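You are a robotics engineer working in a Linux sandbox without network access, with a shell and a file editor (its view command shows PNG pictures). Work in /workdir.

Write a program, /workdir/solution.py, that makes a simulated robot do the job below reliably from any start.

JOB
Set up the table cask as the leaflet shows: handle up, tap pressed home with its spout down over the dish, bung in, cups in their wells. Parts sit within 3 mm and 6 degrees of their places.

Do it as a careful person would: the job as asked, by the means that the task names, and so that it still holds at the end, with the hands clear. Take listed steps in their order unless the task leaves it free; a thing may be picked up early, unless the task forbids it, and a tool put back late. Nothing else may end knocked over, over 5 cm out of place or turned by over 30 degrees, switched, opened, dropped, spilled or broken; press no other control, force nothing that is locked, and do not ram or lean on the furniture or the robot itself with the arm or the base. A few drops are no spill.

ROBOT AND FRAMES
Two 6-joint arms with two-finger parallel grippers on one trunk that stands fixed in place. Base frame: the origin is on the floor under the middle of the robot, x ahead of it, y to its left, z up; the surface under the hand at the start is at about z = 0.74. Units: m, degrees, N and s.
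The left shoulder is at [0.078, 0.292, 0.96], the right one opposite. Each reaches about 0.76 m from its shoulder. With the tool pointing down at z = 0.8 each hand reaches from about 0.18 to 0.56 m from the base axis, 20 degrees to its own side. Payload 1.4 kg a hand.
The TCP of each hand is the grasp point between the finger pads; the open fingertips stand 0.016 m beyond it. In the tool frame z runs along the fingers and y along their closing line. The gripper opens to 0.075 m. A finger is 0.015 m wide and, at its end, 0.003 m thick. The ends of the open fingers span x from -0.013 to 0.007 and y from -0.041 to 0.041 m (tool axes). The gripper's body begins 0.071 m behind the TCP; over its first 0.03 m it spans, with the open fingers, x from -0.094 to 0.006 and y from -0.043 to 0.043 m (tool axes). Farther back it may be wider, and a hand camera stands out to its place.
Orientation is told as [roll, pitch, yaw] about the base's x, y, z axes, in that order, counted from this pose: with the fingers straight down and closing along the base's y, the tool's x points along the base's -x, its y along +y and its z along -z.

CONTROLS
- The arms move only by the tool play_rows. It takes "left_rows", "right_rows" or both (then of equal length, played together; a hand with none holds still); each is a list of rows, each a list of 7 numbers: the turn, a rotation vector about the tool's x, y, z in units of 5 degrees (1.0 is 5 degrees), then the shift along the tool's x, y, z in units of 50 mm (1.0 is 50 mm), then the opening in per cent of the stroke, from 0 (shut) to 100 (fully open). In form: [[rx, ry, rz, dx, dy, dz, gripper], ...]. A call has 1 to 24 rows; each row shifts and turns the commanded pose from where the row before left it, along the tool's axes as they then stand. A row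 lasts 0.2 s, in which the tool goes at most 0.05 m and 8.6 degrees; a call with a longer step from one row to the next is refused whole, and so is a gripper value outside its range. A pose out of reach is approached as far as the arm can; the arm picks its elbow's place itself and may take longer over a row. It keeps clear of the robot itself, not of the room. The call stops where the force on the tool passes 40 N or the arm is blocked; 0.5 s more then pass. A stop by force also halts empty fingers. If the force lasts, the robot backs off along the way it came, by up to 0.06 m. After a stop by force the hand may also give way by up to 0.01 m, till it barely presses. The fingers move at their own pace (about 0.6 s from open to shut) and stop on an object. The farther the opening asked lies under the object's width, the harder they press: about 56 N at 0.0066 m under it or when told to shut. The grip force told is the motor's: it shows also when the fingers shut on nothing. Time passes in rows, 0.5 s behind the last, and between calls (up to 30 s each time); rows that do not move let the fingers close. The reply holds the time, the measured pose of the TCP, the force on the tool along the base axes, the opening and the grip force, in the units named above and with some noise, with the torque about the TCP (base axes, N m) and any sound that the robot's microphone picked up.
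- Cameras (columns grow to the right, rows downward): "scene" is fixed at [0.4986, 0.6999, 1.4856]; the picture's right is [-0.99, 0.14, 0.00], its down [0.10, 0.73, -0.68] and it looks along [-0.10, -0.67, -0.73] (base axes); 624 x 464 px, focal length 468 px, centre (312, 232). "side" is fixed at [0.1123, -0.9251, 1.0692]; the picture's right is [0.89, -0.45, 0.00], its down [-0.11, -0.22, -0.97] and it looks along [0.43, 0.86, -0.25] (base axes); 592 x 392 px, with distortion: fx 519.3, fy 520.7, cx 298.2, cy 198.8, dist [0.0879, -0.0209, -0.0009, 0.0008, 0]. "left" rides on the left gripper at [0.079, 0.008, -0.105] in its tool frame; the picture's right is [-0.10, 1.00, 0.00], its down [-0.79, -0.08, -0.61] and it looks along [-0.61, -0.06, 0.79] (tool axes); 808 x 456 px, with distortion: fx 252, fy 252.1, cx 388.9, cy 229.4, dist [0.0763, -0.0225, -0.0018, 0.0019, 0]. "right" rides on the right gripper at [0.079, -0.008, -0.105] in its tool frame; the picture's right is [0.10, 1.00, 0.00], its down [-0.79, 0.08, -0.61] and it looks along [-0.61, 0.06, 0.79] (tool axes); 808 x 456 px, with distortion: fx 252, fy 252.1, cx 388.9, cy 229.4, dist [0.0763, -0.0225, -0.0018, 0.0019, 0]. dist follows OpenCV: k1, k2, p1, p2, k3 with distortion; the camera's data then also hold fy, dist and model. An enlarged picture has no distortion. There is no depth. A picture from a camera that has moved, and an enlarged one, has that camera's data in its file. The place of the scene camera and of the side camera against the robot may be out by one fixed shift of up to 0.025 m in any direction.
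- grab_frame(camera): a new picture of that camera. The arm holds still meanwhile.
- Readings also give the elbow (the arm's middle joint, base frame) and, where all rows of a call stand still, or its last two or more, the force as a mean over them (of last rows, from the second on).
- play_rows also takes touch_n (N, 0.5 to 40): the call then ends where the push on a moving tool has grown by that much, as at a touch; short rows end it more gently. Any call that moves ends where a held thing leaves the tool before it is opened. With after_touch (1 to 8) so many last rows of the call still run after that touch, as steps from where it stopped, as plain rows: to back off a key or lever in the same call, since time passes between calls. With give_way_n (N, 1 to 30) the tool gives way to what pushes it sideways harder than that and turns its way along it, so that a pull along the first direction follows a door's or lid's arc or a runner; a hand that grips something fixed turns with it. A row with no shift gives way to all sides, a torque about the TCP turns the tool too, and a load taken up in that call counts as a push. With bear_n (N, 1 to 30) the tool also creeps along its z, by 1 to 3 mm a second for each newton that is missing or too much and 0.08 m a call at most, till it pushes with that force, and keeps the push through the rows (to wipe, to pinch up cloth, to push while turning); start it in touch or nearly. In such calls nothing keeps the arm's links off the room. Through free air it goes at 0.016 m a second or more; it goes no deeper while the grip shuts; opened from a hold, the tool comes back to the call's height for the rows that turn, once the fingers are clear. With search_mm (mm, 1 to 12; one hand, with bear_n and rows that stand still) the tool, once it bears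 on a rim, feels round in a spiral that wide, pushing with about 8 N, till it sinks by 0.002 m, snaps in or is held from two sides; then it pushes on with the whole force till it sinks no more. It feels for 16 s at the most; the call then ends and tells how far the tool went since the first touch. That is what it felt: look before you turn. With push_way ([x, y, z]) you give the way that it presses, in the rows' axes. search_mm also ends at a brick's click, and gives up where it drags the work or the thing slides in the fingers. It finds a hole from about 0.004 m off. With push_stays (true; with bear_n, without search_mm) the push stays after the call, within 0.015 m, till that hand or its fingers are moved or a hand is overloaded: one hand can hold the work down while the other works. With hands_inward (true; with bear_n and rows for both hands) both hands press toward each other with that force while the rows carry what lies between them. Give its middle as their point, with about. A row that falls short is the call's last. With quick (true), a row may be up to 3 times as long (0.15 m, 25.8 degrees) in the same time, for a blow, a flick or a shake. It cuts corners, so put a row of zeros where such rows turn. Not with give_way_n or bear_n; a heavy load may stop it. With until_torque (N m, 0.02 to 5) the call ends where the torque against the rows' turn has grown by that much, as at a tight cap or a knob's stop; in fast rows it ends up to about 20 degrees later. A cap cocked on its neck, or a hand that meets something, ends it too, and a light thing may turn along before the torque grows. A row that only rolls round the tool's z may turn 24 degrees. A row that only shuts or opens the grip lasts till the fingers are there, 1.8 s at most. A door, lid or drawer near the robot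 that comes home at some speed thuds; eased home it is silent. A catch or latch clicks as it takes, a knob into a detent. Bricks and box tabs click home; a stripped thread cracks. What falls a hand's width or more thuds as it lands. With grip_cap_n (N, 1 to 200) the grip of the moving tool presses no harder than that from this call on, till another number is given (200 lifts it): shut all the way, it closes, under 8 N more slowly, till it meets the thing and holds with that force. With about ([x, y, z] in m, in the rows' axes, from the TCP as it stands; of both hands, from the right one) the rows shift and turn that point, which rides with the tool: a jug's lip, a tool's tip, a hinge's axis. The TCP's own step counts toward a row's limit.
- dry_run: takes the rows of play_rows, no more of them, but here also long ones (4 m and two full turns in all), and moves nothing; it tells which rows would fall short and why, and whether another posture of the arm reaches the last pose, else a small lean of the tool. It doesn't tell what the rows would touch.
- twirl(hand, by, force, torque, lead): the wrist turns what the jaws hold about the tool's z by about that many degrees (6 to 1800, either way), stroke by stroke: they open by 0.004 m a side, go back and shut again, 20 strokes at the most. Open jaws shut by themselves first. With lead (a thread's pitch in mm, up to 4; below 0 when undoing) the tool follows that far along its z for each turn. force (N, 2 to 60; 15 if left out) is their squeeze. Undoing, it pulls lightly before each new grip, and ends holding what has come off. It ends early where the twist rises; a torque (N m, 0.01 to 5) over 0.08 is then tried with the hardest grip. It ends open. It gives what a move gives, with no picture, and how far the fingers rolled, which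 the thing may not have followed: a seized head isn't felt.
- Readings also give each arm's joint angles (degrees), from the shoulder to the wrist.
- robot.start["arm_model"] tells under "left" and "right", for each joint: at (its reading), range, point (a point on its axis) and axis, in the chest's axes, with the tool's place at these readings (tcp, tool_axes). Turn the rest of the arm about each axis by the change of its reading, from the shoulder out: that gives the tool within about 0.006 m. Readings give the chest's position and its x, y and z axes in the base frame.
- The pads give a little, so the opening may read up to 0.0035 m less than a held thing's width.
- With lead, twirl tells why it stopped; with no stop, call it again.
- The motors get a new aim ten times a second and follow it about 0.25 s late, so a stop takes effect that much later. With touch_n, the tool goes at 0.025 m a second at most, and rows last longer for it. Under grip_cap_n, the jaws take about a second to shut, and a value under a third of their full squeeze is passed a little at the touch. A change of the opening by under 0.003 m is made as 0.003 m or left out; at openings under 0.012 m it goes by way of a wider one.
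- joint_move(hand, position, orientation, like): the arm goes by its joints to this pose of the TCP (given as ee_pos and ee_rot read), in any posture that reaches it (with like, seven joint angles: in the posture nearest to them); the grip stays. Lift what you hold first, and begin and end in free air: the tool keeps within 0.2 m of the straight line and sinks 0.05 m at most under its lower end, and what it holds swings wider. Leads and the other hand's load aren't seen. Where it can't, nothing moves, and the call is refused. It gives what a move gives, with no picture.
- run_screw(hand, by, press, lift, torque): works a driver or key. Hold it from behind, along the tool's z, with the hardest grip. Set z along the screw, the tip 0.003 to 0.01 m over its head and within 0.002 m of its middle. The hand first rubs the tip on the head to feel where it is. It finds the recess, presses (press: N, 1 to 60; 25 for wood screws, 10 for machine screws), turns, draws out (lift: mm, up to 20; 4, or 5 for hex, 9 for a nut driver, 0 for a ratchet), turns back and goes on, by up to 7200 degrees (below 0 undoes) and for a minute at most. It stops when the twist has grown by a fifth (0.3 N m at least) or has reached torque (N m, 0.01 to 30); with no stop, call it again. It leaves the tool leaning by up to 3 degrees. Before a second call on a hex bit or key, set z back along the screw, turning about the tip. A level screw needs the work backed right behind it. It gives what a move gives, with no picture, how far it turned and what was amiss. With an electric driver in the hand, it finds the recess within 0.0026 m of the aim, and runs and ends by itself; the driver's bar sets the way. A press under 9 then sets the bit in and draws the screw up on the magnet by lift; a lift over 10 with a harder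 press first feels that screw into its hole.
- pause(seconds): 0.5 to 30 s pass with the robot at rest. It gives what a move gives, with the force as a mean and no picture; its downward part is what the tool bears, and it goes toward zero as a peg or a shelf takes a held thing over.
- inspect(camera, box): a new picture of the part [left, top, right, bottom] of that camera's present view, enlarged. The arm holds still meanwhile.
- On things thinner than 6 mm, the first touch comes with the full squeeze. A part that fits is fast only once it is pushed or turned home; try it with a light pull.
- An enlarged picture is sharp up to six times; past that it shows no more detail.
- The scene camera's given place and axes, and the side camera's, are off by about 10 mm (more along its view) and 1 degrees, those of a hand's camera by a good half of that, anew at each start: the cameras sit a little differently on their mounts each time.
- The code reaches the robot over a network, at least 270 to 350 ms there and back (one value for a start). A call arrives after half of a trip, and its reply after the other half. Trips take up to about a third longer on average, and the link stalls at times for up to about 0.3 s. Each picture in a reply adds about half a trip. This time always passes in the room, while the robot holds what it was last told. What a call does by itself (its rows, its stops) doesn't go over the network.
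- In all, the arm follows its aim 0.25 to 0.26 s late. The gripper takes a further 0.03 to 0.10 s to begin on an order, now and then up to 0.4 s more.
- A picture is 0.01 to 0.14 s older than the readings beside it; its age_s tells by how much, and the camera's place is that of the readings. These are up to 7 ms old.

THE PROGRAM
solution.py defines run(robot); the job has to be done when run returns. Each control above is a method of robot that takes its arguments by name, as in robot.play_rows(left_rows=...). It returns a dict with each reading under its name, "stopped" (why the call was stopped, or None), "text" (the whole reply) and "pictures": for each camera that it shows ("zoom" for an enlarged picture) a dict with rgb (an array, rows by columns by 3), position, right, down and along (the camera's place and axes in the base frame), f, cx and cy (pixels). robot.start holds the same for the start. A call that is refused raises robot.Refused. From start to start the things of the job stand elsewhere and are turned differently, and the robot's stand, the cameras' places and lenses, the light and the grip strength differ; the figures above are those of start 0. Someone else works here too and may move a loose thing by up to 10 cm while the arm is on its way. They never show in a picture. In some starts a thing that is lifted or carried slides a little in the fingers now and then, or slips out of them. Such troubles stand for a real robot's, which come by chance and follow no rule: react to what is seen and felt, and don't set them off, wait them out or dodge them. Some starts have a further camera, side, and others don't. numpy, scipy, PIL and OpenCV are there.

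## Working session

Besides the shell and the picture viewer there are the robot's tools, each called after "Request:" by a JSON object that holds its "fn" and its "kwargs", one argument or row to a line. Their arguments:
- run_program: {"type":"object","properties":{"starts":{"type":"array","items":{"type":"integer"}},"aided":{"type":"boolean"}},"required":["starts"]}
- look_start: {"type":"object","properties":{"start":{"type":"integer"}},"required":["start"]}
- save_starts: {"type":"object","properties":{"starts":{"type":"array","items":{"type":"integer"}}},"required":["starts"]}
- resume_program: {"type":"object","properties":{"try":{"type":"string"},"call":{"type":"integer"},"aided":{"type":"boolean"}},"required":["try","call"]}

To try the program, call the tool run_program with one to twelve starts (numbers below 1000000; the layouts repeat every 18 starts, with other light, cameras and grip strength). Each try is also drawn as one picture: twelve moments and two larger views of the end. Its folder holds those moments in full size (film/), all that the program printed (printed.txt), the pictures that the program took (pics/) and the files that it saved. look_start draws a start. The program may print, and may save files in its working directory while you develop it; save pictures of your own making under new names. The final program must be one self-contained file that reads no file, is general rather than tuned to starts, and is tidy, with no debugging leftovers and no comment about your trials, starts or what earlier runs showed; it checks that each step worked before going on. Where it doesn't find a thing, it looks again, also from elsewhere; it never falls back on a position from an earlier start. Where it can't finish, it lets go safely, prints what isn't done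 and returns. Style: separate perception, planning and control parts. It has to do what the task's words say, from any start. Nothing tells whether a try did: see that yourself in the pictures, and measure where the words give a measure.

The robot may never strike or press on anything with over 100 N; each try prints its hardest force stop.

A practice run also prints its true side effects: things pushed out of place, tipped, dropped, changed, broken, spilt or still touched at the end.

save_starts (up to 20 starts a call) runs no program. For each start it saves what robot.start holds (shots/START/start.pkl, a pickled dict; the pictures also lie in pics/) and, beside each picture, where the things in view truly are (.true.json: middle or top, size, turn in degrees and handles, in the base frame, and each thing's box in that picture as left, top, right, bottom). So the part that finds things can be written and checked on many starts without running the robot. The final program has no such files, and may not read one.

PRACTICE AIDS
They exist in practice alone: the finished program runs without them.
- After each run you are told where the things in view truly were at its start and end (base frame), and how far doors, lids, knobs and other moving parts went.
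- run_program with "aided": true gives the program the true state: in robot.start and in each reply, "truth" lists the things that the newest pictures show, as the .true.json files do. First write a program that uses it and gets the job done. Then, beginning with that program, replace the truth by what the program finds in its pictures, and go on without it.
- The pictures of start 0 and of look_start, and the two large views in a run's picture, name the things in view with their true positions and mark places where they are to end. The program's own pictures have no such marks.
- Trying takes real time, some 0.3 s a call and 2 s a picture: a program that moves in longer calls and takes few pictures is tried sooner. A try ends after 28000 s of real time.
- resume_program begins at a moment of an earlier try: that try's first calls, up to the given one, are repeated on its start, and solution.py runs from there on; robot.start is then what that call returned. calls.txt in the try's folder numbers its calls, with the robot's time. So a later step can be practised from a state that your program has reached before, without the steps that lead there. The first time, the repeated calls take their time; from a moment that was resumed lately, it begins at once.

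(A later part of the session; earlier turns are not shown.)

```bash
cd /workdir; cat src/40_world*; cat src/63_seats*; cat src/66_tow*
```

```text
# ======================================================================================
# Perception: one Kalman filter for where the cameras, the hands and the things truly are
# ======================================================================================

class Guess:
    """An uncertain pose. slope tells its small motion for each number of the filter."""

    __array_ufunc__ = None

    def __init__(self, T, slope):
        self.T, self.slope = T, slope

    def __matmul__(self, other):
        if isinstance(other, Guess):
            return Guess(self.T @ other.T, adjoint(inverse(other.T)) @ self.slope + other.slope)
        return Guess(self.T @ other, adjoint(inverse(other)) @ self.slope)

    def inverse(self):
        return Guess(inverse(self.T), -adjoint(self.T) @ self.slope)


class Block:
    """Six numbers of the filter, which correct a pose or six joint angles."""

    def __init__(self, value, first):
        self.value = value
        self.span = slice(first, first + 6)
        self.slope = np.eye(6, Filter.SIZE, first)

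    def guess(self):
        return Guess(self.value, self.slope)

    def correct(self, step):
        self.value = self.value @ twist_pose(step) if self.value.ndim == 2 else self.value + step


class Filter:
    SIZE = 6 * 28
    FIT_FLOOR = spread(0.12, 0.06)

    def __init__(self):
        self.cov = np.zeros((self.SIZE, self.SIZE))
        self.blocks = []

    def add(self, value, cov):
        self.blocks.append(Block(value, 6 * len(self.blocks)))
        self.reset(self.blocks[-1], value, cov)
        return self.blocks[-1]

    def reset(self, block, value, cov):
        block.value = value
        self.cov[block.span] = self.cov[:, block.span] = 0
        self.cov[block.span, block.span] = cov

    def assign(self, block, guess):
        rows = guess.slope @ self.cov
        block.value = guess.T
        self.cov[block.span], self.cov[:, block.span] = rows, rows.T
        self.cov[block.span, block.span] = rows @ guess.slope.T

    def loosen(self, block, cov):
        self.cov[block.span, block.span] += cov

    def fade(self, block, kept, deviation):
        """Keeps a share of each of a block's numbers and lets the rest be drawn anew."""
        block.value = block.value * kept
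        self.cov[block.span] *= kept[:, None]
        self.cov[:, block.span] *= kept
        self.loosen(block, np.diag((1 - kept ** 2) * deviation ** 2))

    def save(self):
        return self.cov.copy(), [block.value for block in self.blocks]

    def restore(self, state):
        self.cov = state[0].copy()
        for block, value in zip(self.blocks, state[1]):
            block.value = value

    def cov_of(self, guess):
        return guess.slope @ self.cov @ guess.slope.T

    def learn(self, guess, T, weight, pull=np.zeros(6)):
        """Takes in that the guessed pose was found at T, with weight and pull as in Fit."""
        damp = np.linalg.inv(np.eye(6) + weight @ self.FIT_FLOOR)
        pull = damp @ (weight @ pose_twist(inverse(guess.T) @ T) + pull)
        weight = damp @ weight
        shared = self.cov @ guess.slope.T
        gain = shared @ np.linalg.inv(np.eye(6) + weight @ guess.slope @ shared)
        step = gain @ pull
        self.cov -= gain @ weight @ shared.T
        self.cov = (self.cov + self.cov.T) / 2
        for block in self.blocks:
            block.correct(step[block.span])


LEANS = pose(turn(np.concatenate([[np.zeros(3)]] + [BEVELS * a * DEG for a in (0.5, 1, 2, 3, 4.5, 6)])))


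class Limb:
    """What is known about one arm: its readings, and how its true pose differs from them.

    aim are the joint angles that the motors were last told. Under a motor's torque its link stands
    off the reading, by some backlash (play) and in proportion to the torque (give). The wrist's
    offsets (zero) hardly shift a hand that points down, so the base is taken to stand off against them.
    """

    PLAY_TORQUE = np.array([0.17, 0.17, 0.17, 0.06, 0.04, 0.04])
    WANDER = np.array([0.08, 0.06, 0.06, 0.14, 0.14, 0.1]) * DEG

    def __init__(self, name, filter_, start):
        def angles(values, deviations):
            return filter_.add(np.array(values) * DEG, np.diag(np.array(deviations) * DEG) ** 2)

        self.name, self.filter = name, filter_
        self.sign = 1 if name == 'right' else -1
        points = start['arm_model'][name]['point']
        self.root = shift(np.round(np.add(start['chest position'], [*points[0][:2], points[1][2]]), 3))
        self.base = filter_.add(self.root @ spin(Y, -0.9 * DEG), spread((3, 3, 1.5), (0.25, 0.3, 0.25)))
        self.zero = angles([0, 0.4, 0.15, 0, 0, 0], [0.4, 0.4, 0.4, 2.8, 1.8, 2.2])
        down = link_frames(np.array([0, 0, 90, 90, 0, 0]) * DEG)
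        shifts = jacobian(down, down[6, :3, 3]) * np.outer(np.arange(6) < 3, np.arange(6) >= 3)
        filter_.assign(self.base, Guess(self.base.value, self.base.slope - shifts @ self.zero.slope))
        self.play = angles([0.25, 0, 0, 0.1, 0.13, 0.06], [0.1, 0.03, 0.03, 0.05, 0.06, 0.05])
        self.give = angles([0.02, 0.045, 0.01, 0.25, 0.24, 0.2], [0.02, 0.02, 0.02, 0.12, 0.12, 0.12])
        self.wander = angles(np.zeros(6), self.WANDER / DEG)
        self.held = None
        self.aim = self.reading = self.read(start)
        self.torques = own_weight(link_frames(self.reading))
        self.opening = start[name + '_grip_width']

    def read_tool(self, reply):
        R = Rotation.from_euler('xyz', reply[self.name + '_ee_rot'], degrees=True).as_matrix()
        return pose(R * [-1, 1, -1], reply[self.name + '_ee_pos'])

    def read(self, reply):
        """Joint angles as read, made finer with the reading of the tool's place."""
        a = reply[self.name + '_joint angles']
        q = np.array([self.sign * a[0], a[1], a[3], a[4], self.sign * (a[5] - 90), self.sign * a[6]]) * DEG
        frames = self.root @ link_frames(q)
        J = jacobian(frames, frames[6, :3, 3])[:3]
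        miss = np.subtract(reply[self.name + '_ee_pos'], frames[6, :3, 3])
        return q + J.T @ np.linalg.solve(J @ J.T + 0.05 ** 2 * np.eye(3), miss)

    def as_told(self, q):
        """Joint angles in the form that the robot tells them in."""
        a = q / DEG
        return [self.sign * a[0], a[1], 0.0, a[2], a[3], self.sign * a[4] + 90, self.sign * a[5]]

    def note(self, reply):
        reading = self.read(reply)
        torques = own_weight(link_frames(reading)) - STIFFNESS * (self.aim - reading)
        change = (norm(reading - self.reading) / (40 * DEG)
                  + (self.sag(torques) - self.sag(self.torques)) ** 2 / (0.5 * DEG) ** 2)
        self.filter.fade(self.wander, np.exp(-change), self.WANDER)
        self.reading, self.torques = reading, torques
        self.opening = reply[self.name + '_grip_width']

    def sag(self, torques):
        return self.give.value * torques + self.play.value * np.tanh(torques / self.PLAY_TORQUE)

    def error(self, torques):
        """True joint angles less their readings, while the motors bear these torques."""
        return self.zero.value + self.wander.value + self.sag(torques)

    @property
    def q(self):
        return self.reading + self.error(self.torques)

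    def stretch(self, q):
        """The arm's level heading, how far its base stands off along it, and how much farther it can reach."""
        heading = np.cos(q[..., :1]) * X + np.sin(q[..., :1]) * Y
        bend = q[..., 2] - self.zero.value[2] - JOINT_LOW[2]
        return heading, heading @ (self.base.value - self.root)[:3, 3], 0.065 * bend * (abs(bend) + 10 * DEG)

    def shortfall(self, q):
        """Near its full stretch an arm whose base stands off gets less far than its angles say."""
        heading, off, reserve = self.stretch(q)
        return heading * (0.12 * off ** 2 / np.maximum(reserve - 0.3 * off + 2 * MM, 4 * MM))[..., None]

    def frames(self, q=None):
        q = self.q if q is None else q
        return (shift(-self.shortfall(q)) @ self.base.value)[..., None, :, :] @ link_frames(q)

    @property
    def T(self):
        return self.frames()[6]

    def guess(self):
        frames = link_frames(self.q)
        J = adjoint(pose(frames[6, :3, :3].T)) @ jacobian(frames, frames[6, :3, 3])
        slope = (self.zero.slope + self.wander.slope + self.torques[:, None] * self.give.slope
                 + np.tanh(self.torques / self.PLAY_TORQUE)[:, None] * self.play.slope)
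        return self.base.guess() @ Guess(inverse(self.base.value) @ self.T, J @ slope)

    def solve(self, tool):
        """True joint angles for true tool poses."""
        return joint_angles(inverse(self.base.value) @ tool)

    def margin(self, q):
        """How far the joints are from their limits; below zero where q can't be reached.

        The last degrees of the elbow count less, since they add so little reach. The wrist has to
        keep off the first joint's axis.
        """
        _, off, reserve = self.stretch(q)
        reserve = 4.3 * (reserve - np.maximum(off, -0.3 * off))
        q = q - self.zero.value
        pitches = np.cumsum(q[..., 1:4], -1)
        out = np.sin(pitches) @ JOINT_STEPS[2:5, 2] + np.cos(pitches) @ JOINT_STEPS[2:5, 0]
        limits = np.minimum(q + np.minimum(self.zero.value, 0) - JOINT_LOW,
                            JOINT_HIGH - q - np.maximum(self.zero.value, 0)).min(-1)
        return np.nan_to_num(np.min([limits, reserve, 5 * (out - 50 * MM)], 0), nan=-1)

    def reach(self, tools, point=np.zeros(3)):
        """Joint angles for tool poses, which lean a little about a point where they have to."""
        tools = tools[..., None, :, :] @ shift(point) @ LEANS @ shift(-point)
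        q = self.solve(tools)
        for _ in range(2):
            q = self.solve(shift(np.nan_to_num(self.shortfall(q))) @ tools)
        first = np.argmax(self.margin(q) > 0, -1)
        return np.take_along_axis(q, first[..., None, None], -2)[..., 0, :]


class Thing:
    """A thing whose place is given from its base: the room (None), a hand, or a thing that bears it.

    tumbled tells that it has fallen or been knocked, so that it may lie in any way.
    """

    def __init__(self, kind, filter_):
        self.kind, self.filter = kind, filter_
        self.place = filter_.add(np.eye(4), np.zeros((6, 6)))
        self.known = self.tumbled = False
        self.base = None

    def guess(self):
        return self.place.guess() if self.base is None else self.base.guess() @ self.place.guess()

    @property
    def T(self):
        return self.place.value if self.base is None else self.base.T @ self.place.value

    @property
    def middle(self):
        return apply(self.T, self.kind.middle)

    @property
    def limb(self):
        return self.base if isinstance(self.base, Limb) else None

    def goes_with(self, other):
        return other in (self, self.base) or isinstance(self.base, Thing) and self.base.goes_with(other)

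    def own_cov(self, T, shifts, turns):
        """Covariance of a motion about the middle along the axes that T is given in."""
        A = adjoint(inverse(T) @ shift(apply(T, self.kind.middle)))
        cov = A @ spread(shifts, turns) @ A.T
        if self.kind.round:
            cov[5] = cov[:, 5] = 0
        return cov

    def put(self, T, shifts, turns):
        """Starts afresh from the pose T; the deviations are in millimetres and degrees."""
        self.set_on(None)
        self.known = True
        self.filter.reset(self.place, T, self.own_cov(T, shifts, turns))

    def mount(self, base, place, shifts, turns):
        """Starts afresh from a place on the thing base."""
        self.set_on(base)
        self.known = base.known
        self.filter.reset(self.place, place, self.own_cov(place, shifts, turns))

    def loosen(self, shift_, turn_):
        """Allows for a move of about so many millimetres and degrees.

        On the table it is a level one, and a large one in a hand keeps between the jaws.
        """
        shifts, turns = ((1, 1, 0.05), (0.05, 0.05, 1)) if self.base is None else (1, 1)
        if self.limb and shift_ > 4:
            shifts, turns = (1, 0.2, 1), (0.4, 1.5, 0.4)
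        self.filter.loosen(self.place, self.own_cov(self.place.value, np.multiply(shift_, shifts),
                                                    np.multiply(turn_, turns)))

    def set_on(self, base):
        guess = self.guess()
        self.filter.assign(self.place, guess if base is None else base.guess().inverse() @ guess)
        if self.limb:
            self.limb.held = None
        self.base = base
        if self.limb:
            self.limb.held = self


class Camera:
    def __init__(self, name, data, filter_, limb=None, limb_told=np.eye(4)):
        self.name, self.limb = name, limb
        self.size = np.array(data['rgb'].shape[1::-1])
        self.f, self.centre = data['f'], np.array([data['cx'], data['cy']])
        self.bend = data.get('dist', (0, 0))[:2]
        told = inverse(limb_told) @ Picture(data).told
        self.mount = filter_.add(told, spread(5, 0.5) if limb else spread((16, 16, 20), 0.8))

    def guess(self):
        return self.mount.guess() if self.limb is None else self.limb.guess() @ self.mount.guess()

    @property
    def T(self):
        return self.mount.value if self.limb is None else self.limb.T @ self.mount.value

    def pixels(self, points):
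        """Where points in the camera's frame are in its whole picture."""
        xy = points[..., :2] / np.maximum(points[..., 2:], 0.01)
        r2 = np.minimum(np.sum(xy ** 2, -1, keepdims=True), 3)
        return xy * (1 + self.bend[0] * r2 + self.bend[1] * r2 ** 2) * self.f + self.centre

    def holds(self, points):
        pixels = self.pixels(points)
        return np.all((pixels > 0) & (pixels < self.size), -1) & (points[..., 2] > 0.03)

    def box_around(self, points):
        """The least sharp box of the picture's own shape around points in the camera's frame."""
        pixels = np.clip(self.pixels(points), 0, self.size)
        low, high = pixels.min(0), pixels.max(0)
        size = np.floor(self.size * np.clip(((high - low) / self.size).max(), 1 / 6, 1))
        corner = np.floor(np.clip((low + high - size) / 2, 0, self.size - size))
        return [int(v) for v in (*corner, *(corner + size))]


class World:
    KIT = [PLINTH, LEAFLET, CASK, RACK, BLOCK, SADDLE, SADDLE, CUP, CUP, CUP, CUP, DISH, TAP, BUNG]

    def __init__(self, start):
        self.filter = Filter()
        self.limbs = [Limb(name, self.filter, start) for name in ('left', 'right')]
        self.hand_cameras = {limb: Camera(limb.name, start['pictures'][limb.name], self.filter, limb,
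                                          limb.read_tool(start)) for limb in self.limbs}
        self.fixed_cameras = [Camera(name, start['pictures'][name], self.filter)
                              for name in ('scene', 'side') if name in start['pictures']]
        self.cameras = self.fixed_cameras + list(self.hand_cameras.values())
        self.things = [Thing(kind, self.filter) for kind in self.KIT]
        for saddle, place in zip(self.all(SADDLE), RACK_SEATS):
            saddle.mount(self.one(RACK), place, 0.3, 1)

    def all(self, kind):
        return [thing for thing in self.things if thing.kind is kind]

    def one(self, kind):
        return self.all(kind)[0]

    def known(self):
        return [thing for thing in self.things if thing.known]

    def riders(self, thing):
        """All that a thing or a hand bears."""
        return [other for other in self.things if other is not thing and other.goes_with(thing)]

    @contextlib.contextmanager
    def imagined(self):
        """Within this, things can be put elsewhere in thought."""
        state, bases = self.filter.save(), [(thing.base, thing.known) for thing in self.things]
        held = [limb.held for limb in self.limbs]
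        try:
            yield
        finally:
            self.filter.restore(state)
            for thing, (base, known) in zip(self.things, bases):
                thing.base, thing.known = base, known
            for limb, thing in zip(self.limbs, held):
                limb.held = thing

    def other(self, limb):
        return self.limbs[self.limbs[0] is limb]

    def screens(self, camera, view=None):
        """A function that gives all that stands before the camera, some things left out.

        With view, a hand camera's pose, its own arm is left out too.
        """
        C = inverse(camera.T if view is None else view)
        triangles = {thing: apply(C @ thing.T, thing.kind.mesh.triangles) for thing in self.known()}
        triangles[TRUNK] = apply(C, TRUNK.mesh.triangles)
        balls = []
        for limb in self.limbs:
            own = limb is camera.limb
            frames = C @ limb.frames()
            hand = finger_mesh(limb.opening + 2 * MM * (limb.held is not None)) + CARRIAGE
            triangles[limb] = apply(inverse(camera.mount.value) if own else frames[6], hand.triangles)
            if not own or view is None:
                balls.append(np.c_[ball_centres(frames), BALL_RADII][BALL_LINKS < (3 if own else 7)])

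        def screen(*without):
            return Screen(np.concatenate([t for key, t in triangles.items() if key not in without]),
                          np.concatenate(balls))
        return screen


class Seat:
    """The place on the thing base where the leaflet wants a thing of some kind.

    The thing's point tip goes in first, and for the length depth. It has to meet its place within
    slack, and takes up to force to go home. The hand may let go of it when it is loose above its place.
    """

    FITS = {  # tip, depth, slack, loose (millimetres), forces
        SADDLE: (-10, 9, 0.6, 2, (5, 10, 16)),
        DISH: (0, 11, 0.8, 3, (2, 4)),
        CASK: (70, 0, 0.9, 0, (3,)),
        TAP: (-11, 10, 0.5, 0, (4, 8, 12, *range(16, 45, 3))),
        BUNG: (0, 10, 0.6, 0, (5, 10)),
        CUP: (0, 11, 0.9, 3, (2, 4)),
    }
    SHIFT, TURN = 2.2 * MM, 4.5 * DEG

    def __init__(self, kind, base, place, needs=()):
        self.kind, self.base, self.place, self.needs = kind, base, place, needs
        *lengths, self.forces = self.FITS[kind]
        tip, self.depth, self.slack, self.loose = np.array(lengths) * MM
        self.tip = tip * Z
        self.tight = kind in (TAP, BUNG)

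    @property
    def T(self):
        return self.base.T @ self.place

    @property
    def up(self):
        """The way out of the seat."""
        return self.base.T[:3, 2] if self.kind is CASK else self.T[:3, 2]

    def height(self, thing):
        return (apply(thing.T, self.tip) - apply(self.T, self.tip)) @ self.up

    def errors(self, thing):
        """How far a thing is shifted and turned from this place; a shift that the seat rules out counts less."""
        T = inverse(self.T) @ thing.T
        off = apply(T, self.kind.middle) - self.kind.middle
        if self.depth:
            off *= 0.4, 1 if self.kind is SADDLE else 0.4, 1 if off[2] > 0 else 0.4
        turned = angle_between(T[:3, 2], Z) if self.kind.round else norm(pose_twist(T @ self.kind.same)[:, 3:]).min()
        return norm(off), turned

    def holds(self, thing, leeway=1):
        shifted, turned = self.errors(thing)
        return (thing.known and thing.kind is self.kind and not thing.limb
                and shifted < leeway * self.SHIFT and turned < leeway * self.TURN)


def leaflet_steps(world):
    """The seats in the leaflet's order; among seats of a kind, those farthest from the robot first."""
    plinth, cask = world.one(PLINTH), world.one(CASK)

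    def on_plinth(kind, places):
        return sorted((Seat(kind, plinth, place) for place in places), key=lambda seat: -seat.T[0, 3])

    saddles, dish = on_plinth(SADDLE, SADDLE_SEATS), Seat(DISH, plinth, DISH_SEAT)
    cradle = Seat(CASK, plinth, CASK_SEAT, saddles)
    return (saddles + [dish, cradle, Seat(TAP, cask, TAP_SEAT, [cradle]), Seat(BUNG, cask, BUNG_SEAT, [cradle])]
            + on_plinth(CUP, CUP_SEATS))


class Towing:
    """Plans a short slide of the rack or the plinth where the arms can't work well at its place."""

    EASY = 3.5
    SHIFTS = [(0, 0)] + [(length, angle) for length in (19, 38) for angle in (90, 135, 180, 225, 270)]
    TURNS = (0, -12, 12, -18, 18, -23, 23)

    def __init__(self, world, planner):
        self.world, self.planner = world, planner

    def rack_tasks(self):
        """For each saddle in the rack, the nearer one first, a function that rates taking it out."""
        saddles = sorted(self.world.riders(self.world.one(RACK)), key=lambda saddle: saddle.T[0, 3])

        def rate(k):
            for saddle in saddles[:k]:
                saddle.known = False
            return self.planner.pick_cost(saddles[k])
        return [functools.partial(rate, k) for k in range(len(saddles))]

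    def plinth_tasks(self, seats, empty):
        """For each empty seat, a function that rates filling it once those before it are filled."""
        spare = [thing for thing in self.world.things if not any(seat.holds(thing) for seat in seats)]
        things = [spare.pop([thing.kind for thing in spare].index(seat.kind)) for seat in empty]

        def rate(k):
            for thing, seat in zip(things[:k], empty):
                thing.mount(seat.base, seat.place, 1, 1)
            grasps = grasps_of(empty[k].kind)
            return self.planner.seat_stop(things[k], empty[k], grasps).least(grasps) - 8 * (empty[k].kind is TAP)
        return [functools.partial(rate, k) for k in range(len(empty))]

    def strain(self, base, T, task):
        """How much harder than easy a task is with the base at the pose T."""
        with self.world.imagined():
            base.put(T, 1, 1)
            return np.clip(task() - self.EASY, 0, 100)

    def crowding(self, base, T):
        """The cost of what the base meets on its way to T; only the empty block may be nudged."""
        move = pose_twist(inverse(base.T) @ T)
        poses = np.array([base.T @ twist_pose(share * move) for share in (0, 0.35, 0.7, 1)])
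        cost = 0
        for other in self.world.known():
            if not other.goes_with(base):
                gaps = body_gap(other.kind.solids, other.T)(poses, surface_points(base.kind.mesh, 8 * MM))
                lack = min(gaps[0] - 1 * MM, 8 * MM) - gaps.min()
                if lack > 0:
                    cost += 3 + lack / (4 * MM) if other.kind is BLOCK and lack < 18 * MM else np.inf
        return cost

    def carry(self, base, T):
        """The cheapest (handle, Move) that slides the base to the pose T."""
        best = None
        for handle in [base] if base.kind is PLINTH else self.world.riders(base):
            grasps = clear_of(tow_grasps(handle.kind), handle, self.world.riders(handle))
            slide = T @ inverse(base.T)
            for limb in self.world.limbs:
                take = Stations(self.planner.space(limb, [handle]), handle.kind, handle.T, grasps, lift=0)
                with self.world.imagined():
                    base.put(T, 1, 1)
                    leave = Stations(self.planner.space(limb, [handle]), handle.kind, handle.T, grasps, lift=0)
                same = norm((slide @ take.tools - leave.tools).reshape(-1, 16)) < 1e-3
                costs = np.where(same, take.costs + leave.costs + grasps.costs, np.inf)
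                if costs.min() < (best[1].cost if best else np.inf):
                    chain = [Stop(handle.T, {}, {limb: take}), Stop(None, {limb: leave}, {})]
                    best = handle, Move(limb, grasps, costs.argmin(), chain, costs.min())
        return best

    def plan(self, base, home, tasks):
        """The (handle, Move) that best eases the tasks and keeps the base near home, or None."""
        strains = [self.strain(base, base.T, task) for task in tasks]
        tasks = [tasks[k] for k in np.argsort(strains)[::-1]]
        options = [(3 + length / 25 + (turn_ / 16) ** 2,
                    shift(about_z(angle) * length * MM) @ home @ spin(Z, turn_ * DEG))
                   for length, angle in self.SHIFTS for turn_ in self.TURNS]
        least, best = sum(strains), None
        for cost, T in sorted(options, key=lambda option: option[0]):
            if cost < least:
                cost += self.crowding(base, T)
            for task in tasks:
                if cost < least:
                    cost += self.strain(base, T, task)
            tow = self.carry(base, T) if cost < least else None
            if tow and cost + 0.2 * tow[1].cost < least:
                least, best = cost + 0.2 * tow[1].cost, tow
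        return best
```

```bash
cd /workdir; cat src/62_grasps*; cat src/64_plan*
```

```text
# ======================================================================================
# Planning: grasps, and the moves that bring a thing to its seat
# ======================================================================================

JAW_ROOM = 8 * MM
BACK_OFF = 50 * MM
LIFT = 36 * MM


class Grasps:
    """Ways to hold a thing: poses of the tool in the thing's frame, widths of the jaws, costs,
    and the torques that they bear well."""

    def __init__(self, tools, widths, costs, holds):
        self.tools, self.widths = np.asarray(tools), np.asarray(widths)
        self.costs, self.holds = (np.broadcast_to(a, self.widths.shape) for a in (costs, holds))
        self.openings = np.minimum(self.widths + 2 * JAW_ROOM, STROKE)

    def __add__(self, other):
        return Grasps(*(np.concatenate([a, b]) for a, b in zip(self.arrays(), other.arrays())))

    def __getitem__(self, index):
        return Grasps(*(a[index] for a in self.arrays()))

    def arrays(self):
        return self.tools, self.widths, self.costs, self.holds


def pinches(kind, point, across, widths, depth, best, cost, hold=0.2):
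    """Grasps that close along across on a point, which lies depth beyond the TCP.

    All lengths are in millimetres. best is the direction that the fingers should rather point in.
    """
    tilts = np.arange(-180, 180, 9) * DEG
    pad = at(min(0, 0.45 * depth - 5), 0, depth)
    flips = spin(Z, np.array([0] if kind.round else [0, np.pi]))
    square = frame(best - across * (across @ best), across, np.array(point) * MM)
    tools = (square @ spin(Y, tilts)[:, None] @ flips @ inverse(pad)).reshape(-1, 4, 4)
    gap = body_gap(kind.solids, np.eye(4))
    found = np.full(len(tools), np.nan)
    for width in np.arange(widths[-1], widths[0] - 0.1, -1) * MM:
        found[hand_gap(gap, tools, width) > -0.6 * MM] = width
    costs = cost + 0.5 * np.repeat(tilts, len(flips)) ** 2
    grasps = Grasps(tools, found, costs, hold)[np.isfinite(found)]
    return grasps[hand_gap(gap, grasps.tools, grasps.openings) > 1.6 * MM]


def about_z(degrees):
    return turn(Z * degrees * DEG) @ X


@functools.cache
def cask_holds():
    """Grasps by which a hand holds the seated cask against the tap."""
    rows = [((0, y, 32), turn(Y * a * DEG) @ X, [24], 11, -Y, (y - 56) / 5)
            for y in (57, 59, 61) for a in range(0, 180, 15)]
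    rows += [((0, 82, z), about_z(a), [15.6], 4, turn(Z * a * DEG) @ -Y, 5 + abs(a) / 30 + (z - 78) / 10)
             for z in (78, 86) for a in (-45, -30, -15, 0, 15, 30, 45)]
    return functools.reduce(Grasps.__add__, (pinches(CASK, *row) for row in rows))


@functools.cache
def tow_grasps(kind):
    """Grasps by which a hand slides the plinth, or the rack by one of its saddles."""
    if kind is SADDLE:
        rows = [((x, 0, z), turn(X * a * DEG) @ Y, [12, 22], 7, -Z, abs(a) / 3 + x / 50)
                for x, z in ((0, 36), (26, 44)) for a in range(-20, 21, 5)]
        return functools.reduce(Grasps.__add__, (pinches(SADDLE, *row) for row in rows))
    walls = [((np.sign(x) * 123, y), X, 1) for x, y in CUP_WELLS] + [((0, -103.7), Y, 0)]
    tools = [at(*point, PLINTH_TOP - 7.5) @ frame(-Z, side * across) @ spin(Y, tilt * DEG) @ at(-1, 0, -15)
             for point, across, _ in walls for side in (1, -1) for tilt in (-20, -10, 0, 10, 20)]
    return Grasps(tools, np.full(len(tools), 13.5 * MM), np.repeat([wall[2] for wall in walls], 10), 1)


@functools.cache
def grasps_of(kind):
    rows = {
        SADDLE: [((x, 0, z), Y, [12], depth, -Z, cost) for x, z, depth, cost in (
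            (0, 33, 4, 0), (26, 41, 4, 0.3), (41, 58, 4, 0.8), (45, 65, 9, 1.5))]
        + [((0, 0, 17), Z, [54], 10, Y, 3)],
        CASK: [((0, 82, z), about_z(a), [15.6], 4, turn(Z * a * DEG) @ -(Y + Z), abs(a) / 40 + (z - 80) / 40)
               for z in (82, 92, 102) for a in (-30, -15, 0, 15, 30)]
        + [((0, -20, z), about_z(a), [24], 11, -Z, (z - 146) / 3 + 3 * about_z(a)[0] ** 2, 0.05)
           for z in (146, 147.5, 149) for a in range(0, 180, 15)],
        TAP: [((0, 0, z), about_z(a), [18], depth, -Z, depth / 8)
              for z in (10, 13) for depth in (7, 9.5) for a in (30, 45, 60, 80, 100, 120, 135, 150)]
        + [((0, 0, 34), about_z(a), [18], depth, -Z, abs(a) / 30) for depth in (6, 9) for a in (-30, -15, 0, 15, 30)]
        + [((x, 19, 28), Z, [4.3], 11, -Y, 0.5) for x in (-8, 0, 8)]
        + [((0, 0, 37), about_z(a), [18], 11, -Z, 3) for a in (80, 100)]
        + [((0, -0.6, 28), about_z(a), [47, 49], 11, -Z, 3) for a in (80, 90, 100)]
        + [((0, 0, 14.5), Z, [51], 9, -Y, 1.5)],
        DISH: [((0, 0, 18), X, [48], 10, -Z, 0), ((0, 0, 11), X, [48], 7, -Z, 0.5)],
        CUP: [((0, 0, z), X, [40, 45], depth, -Z, cost) for z, depth, cost in ((40, 3, 0), (42, 8, 0.3), (43, 11, 1.5))],
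        BUNG: [((0, 0, z), X, [22], depth, -Z, cost) for z, depth, cost in ((23, 9, 0), (24.5, 11, 1))]
        + [((0, 0, 5), X, [12.5], 11, Z, 1)],
    }[kind]
    return functools.reduce(Grasps.__add__, (pinches(kind, *row) for row in rows))


def clear_of(grasps, thing, riders):
    """The grasps of a thing that keep off what it bears."""
    for rider in riders:
        gap = body_gap(rider.kind.solids, inverse(thing.T) @ rider.T)
        grasps = grasps[hand_gap(gap, grasps.tools, grasps.openings) > 3 * MM]
    return grasps


def askew(space, thing, grasps, rng, count=60000):
    """The grasps, turned a little at random, that best fit into an arm's space.

    The thing turns to suit as the jaws shut.
    """
    kind, grasps = thing.kind, grasps[rng.integers(len(grasps.costs), size=count)]
    square = thing.T @ kind.same[rng.integers(len(kind.same), size=count)] @ grasps.tools @ shift(PAD)
    leans = turn(rng.uniform(-25, 25, (count, 3)) * rng.uniform(0.2, 1, (count, 3)) * DEG)
    tools = shift(rng.uniform(0, 1.5 * MM, (count, 1)) * Z) @ square @ pose(leans) @ shift(-PAD)
    off = np.arccos(leans[:, 1, 1]) / (24 * DEG)
    turned = Grasps(inverse(thing.T) @ tools, grasps.widths + 5 * MM * off, grasps.costs + 1 + 8 * off, grasps.holds)
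    q = space.limb.solve(tools)
    margins = space.limb.margin(q)
    k = np.flatnonzero((margins > 0) & (tools[:, 2, 2] < -0.2))
    gaps = np.minimum(space.clearance(q[k], turned.openings[k]),
                      hand_gap(body_gap(kind.solids, thing.T), tools[k], turned.openings[k]))
    k, gaps = k[gaps > 1.6 * MM], gaps[gaps > 1.6 * MM]
    return turned[k[np.argsort(turned.costs[k] + effort(q[k], margins[k], gaps))[:30]]]


def effort(q, margins, gaps):
    """The cost of working at joint angles so near to their limits and to other things."""
    return (10 / (1 + margins / (2 * DEG)) + 0.4 * np.sum(q[:, 3:] ** 2 * [0.3, 1, 0.3], 1)
            + 8 * MM / np.maximum(gaps, 1.2 * MM))


def tips_over(kind, T, grasp):
    """Whether this is the upright cask held by its handle, which would swing in the jaws if lifted."""
    return (kind is CASK and T[2, 2] > 0.9) & (grasp[..., 1, 3] > 45 * MM)


def dangles(kind, T, grasp):
    """Whether this is the cask held by its tap boss, which bears it only while it hangs upright."""
    return (kind is CASK and T[2, 2] < 0.9) & (grasp[..., 1, 3] < 10 * MM)


def tipping_poses():
    """Poses, from its upright one, of the cask that is tipped over on the table and then lifted."""
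    turns = at(0, 0, 70) @ spin(X, np.linspace(9, 72, 8) * DEG) @ at(0, 0, -70)
    poses = shift(np.outer(2 * MM - apply(turns, CASK.points)[..., 2].min(1), Z)) @ turns
    return np.r_[poses, [shift(Z * LIFT) @ poses[-1]]]


TIPPING = tipping_poses()


def rate(space, tools, openings, costs, least=1.2 * MM, own_gap=None):
    """The costs, raised to those of having the tool at these poses with more than the least gaps."""
    costs, openings, least = (np.array(np.broadcast_to(a, len(tools)), float) for a in (costs, openings, least))
    k = np.flatnonzero(np.isfinite(costs))
    q = space.limb.solve(tools[k])
    margins = space.limb.margin(q)
    costs[k[margins <= 0]] = np.inf
    k, q, margins = k[margins > 0], q[margins > 0], margins[margins > 0]
    if len(k):
        gaps = space.clearance(q, openings[k])
        if own_gap:
            gaps = np.minimum(gaps, hand_gap(own_gap, tools[k], openings[k]))
        costs[k] = np.maximum(costs[k], np.where(gaps > least[k], effort(q, margins, gaps), np.inf))
    return costs


class Stations:
    """For each grasp, the best way for one arm to take or leave a thing at the pose T.

    The thing comes and goes along up. The open hand comes and goes along ways. costs are infinite
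    where there is no way. held is the grasp that the arm has already, which may come closer to things.
    """

    def __init__(self, space, kind, T, grasps, up=Z, held=None, lift=LIFT):
        def each(values):
            return np.tile(values, len(kind.same))

        count = len(grasps.costs)
        tools = ((T @ kind.same)[:, None] @ grasps.tools).reshape(-1, 4, 4)
        openings, widths = each(grasps.openings), each(grasps.widths)
        least = each(np.where(np.arange(count) == held, -0.5 * MM, 1.2 * MM))
        costs = rate(space, tools, openings, each(np.where(dangles(kind, T, grasps.tools), np.inf, 0)), least)
        for share in (1, 0.5):
            costs = rate(space, shift(up * lift * share) @ tools, widths, costs, least)
        levers = norm((apply(T, kind.middle) - tools[:, :3, 3])[:, :2])
        tipped = each(tips_over(kind, T, grasps.tools))
        if tipped.any():
            if space.solid_gap(T @ TIPPING[2::2], kind.points).min() < 6 * MM:
                costs[tipped] = np.inf
            for tilted in T @ TIPPING[2::2]:
                costs[tipped] = rate(space, tilted @ grasps.tools[tipped], widths[tipped], costs[tipped], least[tipped])
            levers[tipped] = 0
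        ways = np.zeros((len(tools), 3))
        best = np.full(len(tools), np.inf)
        for rise in (0, 1, 9):
            way = unit(rise * Z - tools[:, :3, 2])
            tried = np.where(costs + 0.1 * rise ** 0.5 < best - 0.2, costs + 0.1 * rise ** 0.5, np.inf)
            for share in (1, 0.5, 0.25):
                tried = rate(space, shift(way * BACK_OFF * share) @ tools, openings, tried, least,
                             body_gap(kind.solids, T))
            ways[tried < best], best = way[tried < best], np.minimum(tried, best)
        best += (levers * kind.mass * norm(GRAVITY) / each(grasps.holds)) ** 2
        pick = best.reshape(-1, count).argmin(0) * count + np.arange(count)
        self.tools, self.ways, self.costs = tools[pick], ways[pick], best[pick]


class Stop:
    """A pose on a thing's way, with each arm's Stations for bringing it there and for taking it on.

    In the air, giver holds the thing at the joint angles q.
    """

    def __init__(self, T, bring, take, cost=0.0, giver=None, q=None):
        self.T, self.bring, self.take, self.cost, self.giver, self.q = T, bring, take, cost, giver, q

    def least(self, grasps):
        return min(((take.costs + grasps.costs).min() for take in self.take.values()), default=np.inf)


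class OneGrasp:
    """Stands for Stations where only the grasp k is of use."""

    def __init__(self, T, grasps, k):
        self.tools, self.ways = T @ grasps.tools, np.zeros((len(grasps.costs), 3))
        self.costs = np.where(np.arange(len(grasps.costs)) == k, 0, np.inf)


class Move:
    """One carry: an arm takes a thing with the grasp k at one stop and leaves it at the next.

    via are the stops between the first and the last one of the whole chain.
    """

    def __init__(self, limb, grasps, k, chain, cost):
        self.limb, self.cost, self.via, self.in_air = limb, cost, chain[1:-1], bool(chain[1].giver)
        self.width, self.opening = grasps.widths[k], grasps.openings[k]
        take, bring = chain[0].take[limb], chain[1].bring[limb]
        self.start = chain[0].T
        self.grasp, self.take_way = inverse(self.start) @ take.tools[k], take.ways[k]
        self.goal, self.leave_way = bring.tools[k] @ inverse(self.grasp), bring.ways[k]


def counter_force(T, tools):
    """The force by which tools on the cask at T bear a unit push on the tap and keep the cask from tipping."""
    points = (inverse(T) @ tools @ shift(PAD))[..., :3, 3]
    return T[:3, 2] - np.multiply.outer((points[..., 1] - TAP_SEAT[1, 3]) / (112 * MM - points[..., 2]), Z)


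def most_force(limb, q, force):
    """How many times a force the soft arm can put forth before it lags so far that it is stopped."""
    frames = limb.frames(q)
    J = jacobian(frames, (frames[..., 6, :, :] @ shift(PAD))[..., :3, 3])
    lags = np.einsum('...ij,...i->...j', J[..., :3, :], force) / STIFFNESS
    turned = norm(np.einsum('...ij,...j->...i', J[..., 3:, :], lags))
    room = np.where(lags > 0, JOINT_HIGH - q, q - JOINT_LOW) + np.sign(lags) * limb.zero.value + 2 * DEG
    return np.minimum(42 * DEG / turned, (np.minimum(room, 28 * DEG) / (abs(lags) + 1e-9)).min(-1))


class Planner:
    TABLE_COST = 4
    HANDOVER_COST = 8

    def __init__(self, world):
        self.world = world
        self.rng = np.random.default_rng(0)

    def park(self, limb):
        """Joint angles that keep an arm out of the other's way."""
        return np.array([-limb.sign * 75, -15, 100, 80, 0, 0]) * DEG

    def space(self, limb, without=()):
        """An arm's space while the other one is parked."""
        return Space(self.world, limb, without, self.park(self.world.other(limb)))

    def viewpoint(self, limb, point):
        """Joint angles at which the hand points at a spot of the table from well above all things."""
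        places = self.rng.uniform((0.24, point[1] - 0.2, 1.0), (0.5, point[1] + 0.2, 1.12), (400, 3))
        tools = frame(point - places, np.cross(Z, places - limb.root[:3, 3]), places)
        q = limb.solve(tools)
        fine = limb.margin(q) > 5 * DEG
        if not fine.any():
            return None
        free = Space(self.world, limb).clearance(q[fine], STROKE) >= FAR
        return q[fine][free][np.argmin(tools[fine][free, 2, 2])] if free.any() else None

    def stop(self, thing, T, grasps, up=Z, cost=0.0):
        stations = {limb: Stations(self.space(limb, [thing]), thing.kind, T, grasps, up,
                                   len(grasps.costs) - 1 if limb is thing.limb else None)
                    for limb in self.world.limbs}
        return Stop(T, stations, stations, cost)

    def hold(self, limb, tap):
        """The Move by which an arm takes hold of the seated cask, well away from the tap's place."""
        cask = self.world.one(CASK)
        grasps = clear_of(cask_holds(), cask, self.world.riders(cask))
        stations = Stations(self.space(limb, [cask, tap]), CASK, cask.T, grasps, lift=0)
        k = np.flatnonzero(np.isfinite(stations.costs))
        if not len(k):
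            return None
        q = limb.solve(stations.tools[k])
        balls = ball_centres(limb.frames(q))
        room = (norm(balls - apply(cask.T @ TAP_SEAT, [0, 0.03, 0.12])) - BALL_RADII).min(1)
        weakness = np.maximum(23 - most_force(limb, q, counter_force(cask.T, stations.tools[k])), 0)
        costs = stations.costs[k] + grasps.costs[k] + 60 * np.maximum(0.16 - room, 0) + 0.7 * weakness
        return Move(limb, grasps, k[costs.argmin()], [Stop(cask.T, {limb: stations}, {limb: stations})] * 2,
                    costs.min())

    def seat_stop(self, thing, seat, grasps):
        """The stop at a seat. One arm has the tap by its barrel while the other holds the cask."""
        if seat.kind is not TAP:
            return self.stop(thing, shift(seat.up * seat.loose) @ seat.T, grasps, seat.up)
        stations = {}
        for limb in self.world.limbs:
            hold = self.hold(self.world.other(limb), thing)
            if hold:
                space = Space(self.world, limb, [thing], hold.limb.solve(hold.goal @ hold.grasp), [hold.width])
                stations[limb] = Stations(space, TAP, seat.T, grasps, seat.up,
                                          len(grasps.costs) - 1 if limb is thing.limb else None)
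                most = np.nan_to_num(most_force(limb, limb.solve(stations[limb].tools), -seat.up))
                weakness = 3 * (1 - grasps.tools[:, 2, 2] ** 2) + 0.6 * np.maximum(42 - most, 0)
                stations[limb].costs += np.where(grasps.widths > 14 * MM, hold.cost + weakness, np.inf)
        return Stop(seat.T, stations, stations)

    def handover(self, thing, grasps, k, giver, q):
        """The stop where the giver, at the joint angles q, holds a thing out with the grasp k."""
        tool = giver.frames(q)[6]
        T = tool @ inverse(grasps.tools[k])
        taker = self.world.other(giver)
        space = Space(self.world, taker, [thing], q, [grasps.widths[k], grasps.openings[k]])
        return Stop(T, {giver: OneGrasp(T, grasps, k)},
                    {taker: Stations(space, thing.kind, T, grasps, tool[:3, 2])}, self.HANDOVER_COST, giver, q)

    def table_poses(self, thing, goal, haste=1, rest=None):
        """Poses on free parts of the table: first the roomy ones and, with haste, those on the way."""
        kind, count = thing.kind, 3000
        if rest is None:
            rest = min(kind.stands, key=lambda stand: angle_between(stand[2, :3], thing.T[2, :3]))
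        spots = np.c_[self.rng.uniform((0.24, -0.54), (0.66, 0.54), (count, 2)), np.full(count, TABLE_Z)]
        poses = (shift(spots) @ spin(Z, self.rng.uniform(0, 2 * np.pi, count))
                 @ shift(-apply(rest, kind.middle) * [1, 1, 0]) @ rest)
        room = np.clip(1.5 * (0.21 - abs(spots[:, 0] - 0.45)) + 0.06, 0, 0.12)
        for other in self.world.known():
            if not other.goes_with(thing):
                local = apply(inverse(other.T), spots + 20 * MM * Z)
                room = np.min([room] + [solid.distance(local) for solid in other.kind.solids], 0)
        detour = norm(spots - thing.middle) + norm(spots - goal[:3, 3])
        poses = poses[np.argsort((0.3 + 0.7 * haste) * detour - 5 * room + self.rng.uniform(0, 0.5, count))]
        return poses[self.space(self.world.limbs[0], [thing]).solid_gap(poses, kind.points) > 20 * MM]

    def table_stops(self, thing, poses, grasps):
        return (self.stop(thing, T, grasps, cost=self.TABLE_COST) for T in poses)

    def promising(self, thing, poses, grasps, last):
        """Those of the poses, the best first, at which a thing can be had in a way that suits the stop last."""
        best = np.full(len(poses), np.inf)
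        for limb, bring in last.bring.items():
            space, wanted = self.space(limb, [thing]), bring.costs + grasps.costs
            for k in np.argsort(wanted + self.rng.uniform(0, 6, len(wanted)))[:16]:
                costs = np.where(wanted[k] + 2 < best, 0, np.inf)
                if tips_over(thing.kind, poses[0], grasps.tools[k]):
                    for tilted in TIPPING[::-4]:
                        costs = rate(space, poses @ tilted @ grasps.tools[k], grasps.widths[k], costs)
                costs = rate(space, poses @ grasps.tools[k], grasps.openings[k], costs)
                best = np.minimum(best, costs + wanted[k])
        order = np.argsort(best + self.rng.uniform(0, 3, len(best)))
        yield from poses[order[np.isfinite(best[order])]]

    def air_stops(self, thing, grasps, stops):
        """Handovers from grasps that can be had at one of the stops to grasps that suit the goal."""
        givers = [(limb, take.costs + grasps.costs) for stop in stops if stop is not stops[1]
                  for limb, take in stop.take.items() if np.isfinite(take.costs).any()]
        while givers and thing.kind is not CASK:
            giver, costs = givers[int(len(givers) * self.rng.uniform() ** 3)]
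            taker = self.world.other(giver)
            wanted = stops[1].bring[taker].costs if taker in stops[1].bring else np.zeros(len(costs))
            k, j = (np.argmin(c + self.rng.uniform(0, 5, len(c)))
                    for c in (costs, np.where(np.isfinite(wanted), wanted, 99) + grasps.costs))
            tools = pose(Rotation.random(300, self.rng).as_matrix(),
                         self.rng.uniform((0.3, -0.08, 0.92), (0.5, 0.08, 1.1), (300, 3)))
            q = giver.solve(tools)
            met = tools @ inverse(grasps.tools[k]) @ grasps.tools[j]
            ease = np.minimum(giver.margin(q), taker.margin(taker.solve(met)))
            q = q[np.argmax(ease)]
            if ease.max() > 8 * DEG and self.space(giver, [thing]).clearance(q[None], STROKE)[0] >= FAR:
                yield self.handover(thing, grasps, k, giver, q)
            else:
                yield Stop(None, {}, {})

    def first_stop(self, thing):
        """The thing's grasps, the one that holds it now being the last, and the stop where it is."""
        grasps = clear_of(grasps_of(thing.kind), thing, self.world.riders(thing))
        holder = thing.limb
        if not holder:
            first = self.stop(thing, thing.T, grasps)
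            if thing.kind.radius < SMALL and first.least(grasps) > 13:
                grasps = sum((askew(self.space(limb, [thing]), thing, grasps, self.rng)
                              for limb in self.world.limbs), grasps)
                first = self.stop(thing, thing.T, grasps)
            return grasps, first
        grasps = grasps + Grasps([inverse(thing.place.value)], [holder.opening + 2 * MM], 0, 0.2)
        first = self.handover(thing, grasps, len(grasps.costs) - 1, holder, holder.q)
        first.take[holder] = first.bring[holder]
        return grasps, first

    def next_move(self, thing, seat, before=None):
        """The first carry of the cheapest chain that brings a thing to a seat, or None.

        The stops of the Move before are tried first.
        """
        grasps, first = self.first_stop(thing)
        stops = [first, self.seat_stop(thing, seat, grasps)]
        floor = stops[0].least(grasps) + stops[1].least(grasps)
        if not np.isfinite(floor):
            return None
        for stop in before.via if before else ():
            if not stop.giver:
                stops.append(self.stop(thing, stop.T, grasps, cost=stop.cost))
            else:
                unlike = norm((stop.T @ grasps.tools - stop.giver.frames(stop.q)[6]).reshape(-1, 16))
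                for k in {unlike.argmin(), len(unlike) - 1 if stop.giver is thing.limb else unlike.argmin()}:
                    stops.append(self.handover(thing, grasps, k, stop.giver, stop.q))

        def carries(a, b):
            return {limb: a.take[limb].costs + b.bring[limb].costs + grasps.costs + b.cost + 0.1
                    for limb in a.take if limb in b.bring}

        def more_stops():
            poses = self.table_poses(thing, seat.T)
            roomy = self.table_stops(thing, poses, grasps)
            apt = self.table_stops(thing, self.promising(thing, poses, grasps, stops[1]), grasps)
            yield itertools.islice(roomy, 12)
            while True:
                yield itertools.chain(itertools.islice(apt, 8), itertools.islice(roomy, 6),
                                      itertools.islice(self.air_stops(thing, grasps, stops), 20))

        batches = more_stops()
        known = {}
        for batch in range(12):
            for a, b in itertools.product(stops, stops):
                if (a, b) not in known:
                    known[a, b] = min((c.min() for c in carries(a, b).values()), default=np.inf)
            lengths = np.array([[known[a, b] for b in stops] for a in stops])
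            total, after = dijkstra(lengths.T, indices=1, return_predecessors=True)
            if total[0] < max(floor + 8 + 5 * batch, before.cost if before else 0):
                break
            stops += list(next(batches))
        if after[0] < 0:
            return None
        chain = [0]
        while chain[-1] != 1:
            chain.append(after[chain[-1]])
        limb, costs = min(carries(first, stops[chain[1]]).items(), key=lambda item: item[1].min())
        return Move(limb, grasps, costs.argmin(), [stops[k] for k in chain], total[0])

    def move_aside(self, thing, rest=None):
        """The Move that leaves a thing on a free and handy part of the table, or None.

        A held thing that can't be stood there is brought down just as it hangs in the fingers.
        """
        grasps, first = self.first_stop(thing)
        moves = []
        for count, stop in enumerate(self.table_stops(thing, self.table_poses(thing, thing.T, 0, rest)[:120], grasps)):
            for limb in [thing.limb] if thing.limb else self.world.limbs:
                costs = (first.take[limb].costs + stop.bring[limb].costs + grasps.costs
                         + 2 * min(stop.least(grasps), 50))
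                if np.isfinite(costs.min()):
                    moves.append(Move(limb, grasps, costs.argmin(), [first, stop], costs.min()))
            if len(moves) > 12 or moves and count > 40:
                break
        if not moves and thing.limb and rest is None:
            hanging = frame(-Z, Y) @ thing.place.value
            lowest = min(apply(hanging, thing.kind.points)[:, 2].min(), -FINGERTIP - 1 * MM)
            return self.move_aside(thing, shift(-lowest * Z) @ hanging)
        return min(moves, key=lambda move: move.cost, default=None)

    def pick_cost(self, thing):
        grasps, first = self.first_stop(thing)
        return first.least(grasps)

    def shut_in(self, seats):
        """The small things that are far easier to take now than when the cask lies in its saddles."""
        small = [thing for thing in self.world.known() if thing.kind.radius < SMALL and not thing.base]
        with self.world.imagined():
            for thing, seat in zip([*self.world.all(SADDLE), self.world.one(CASK)],
                                   [seat for seat in seats if seat.kind in (SADDLE, CASK)]):
                thing.mount(seat.base, seat.place, 1, 1)
            later = {thing: self.pick_cost(thing) for thing in small}
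        return [thing for thing in small if later[thing] > 9 and later[thing] > self.pick_cost(thing) + 3]
```

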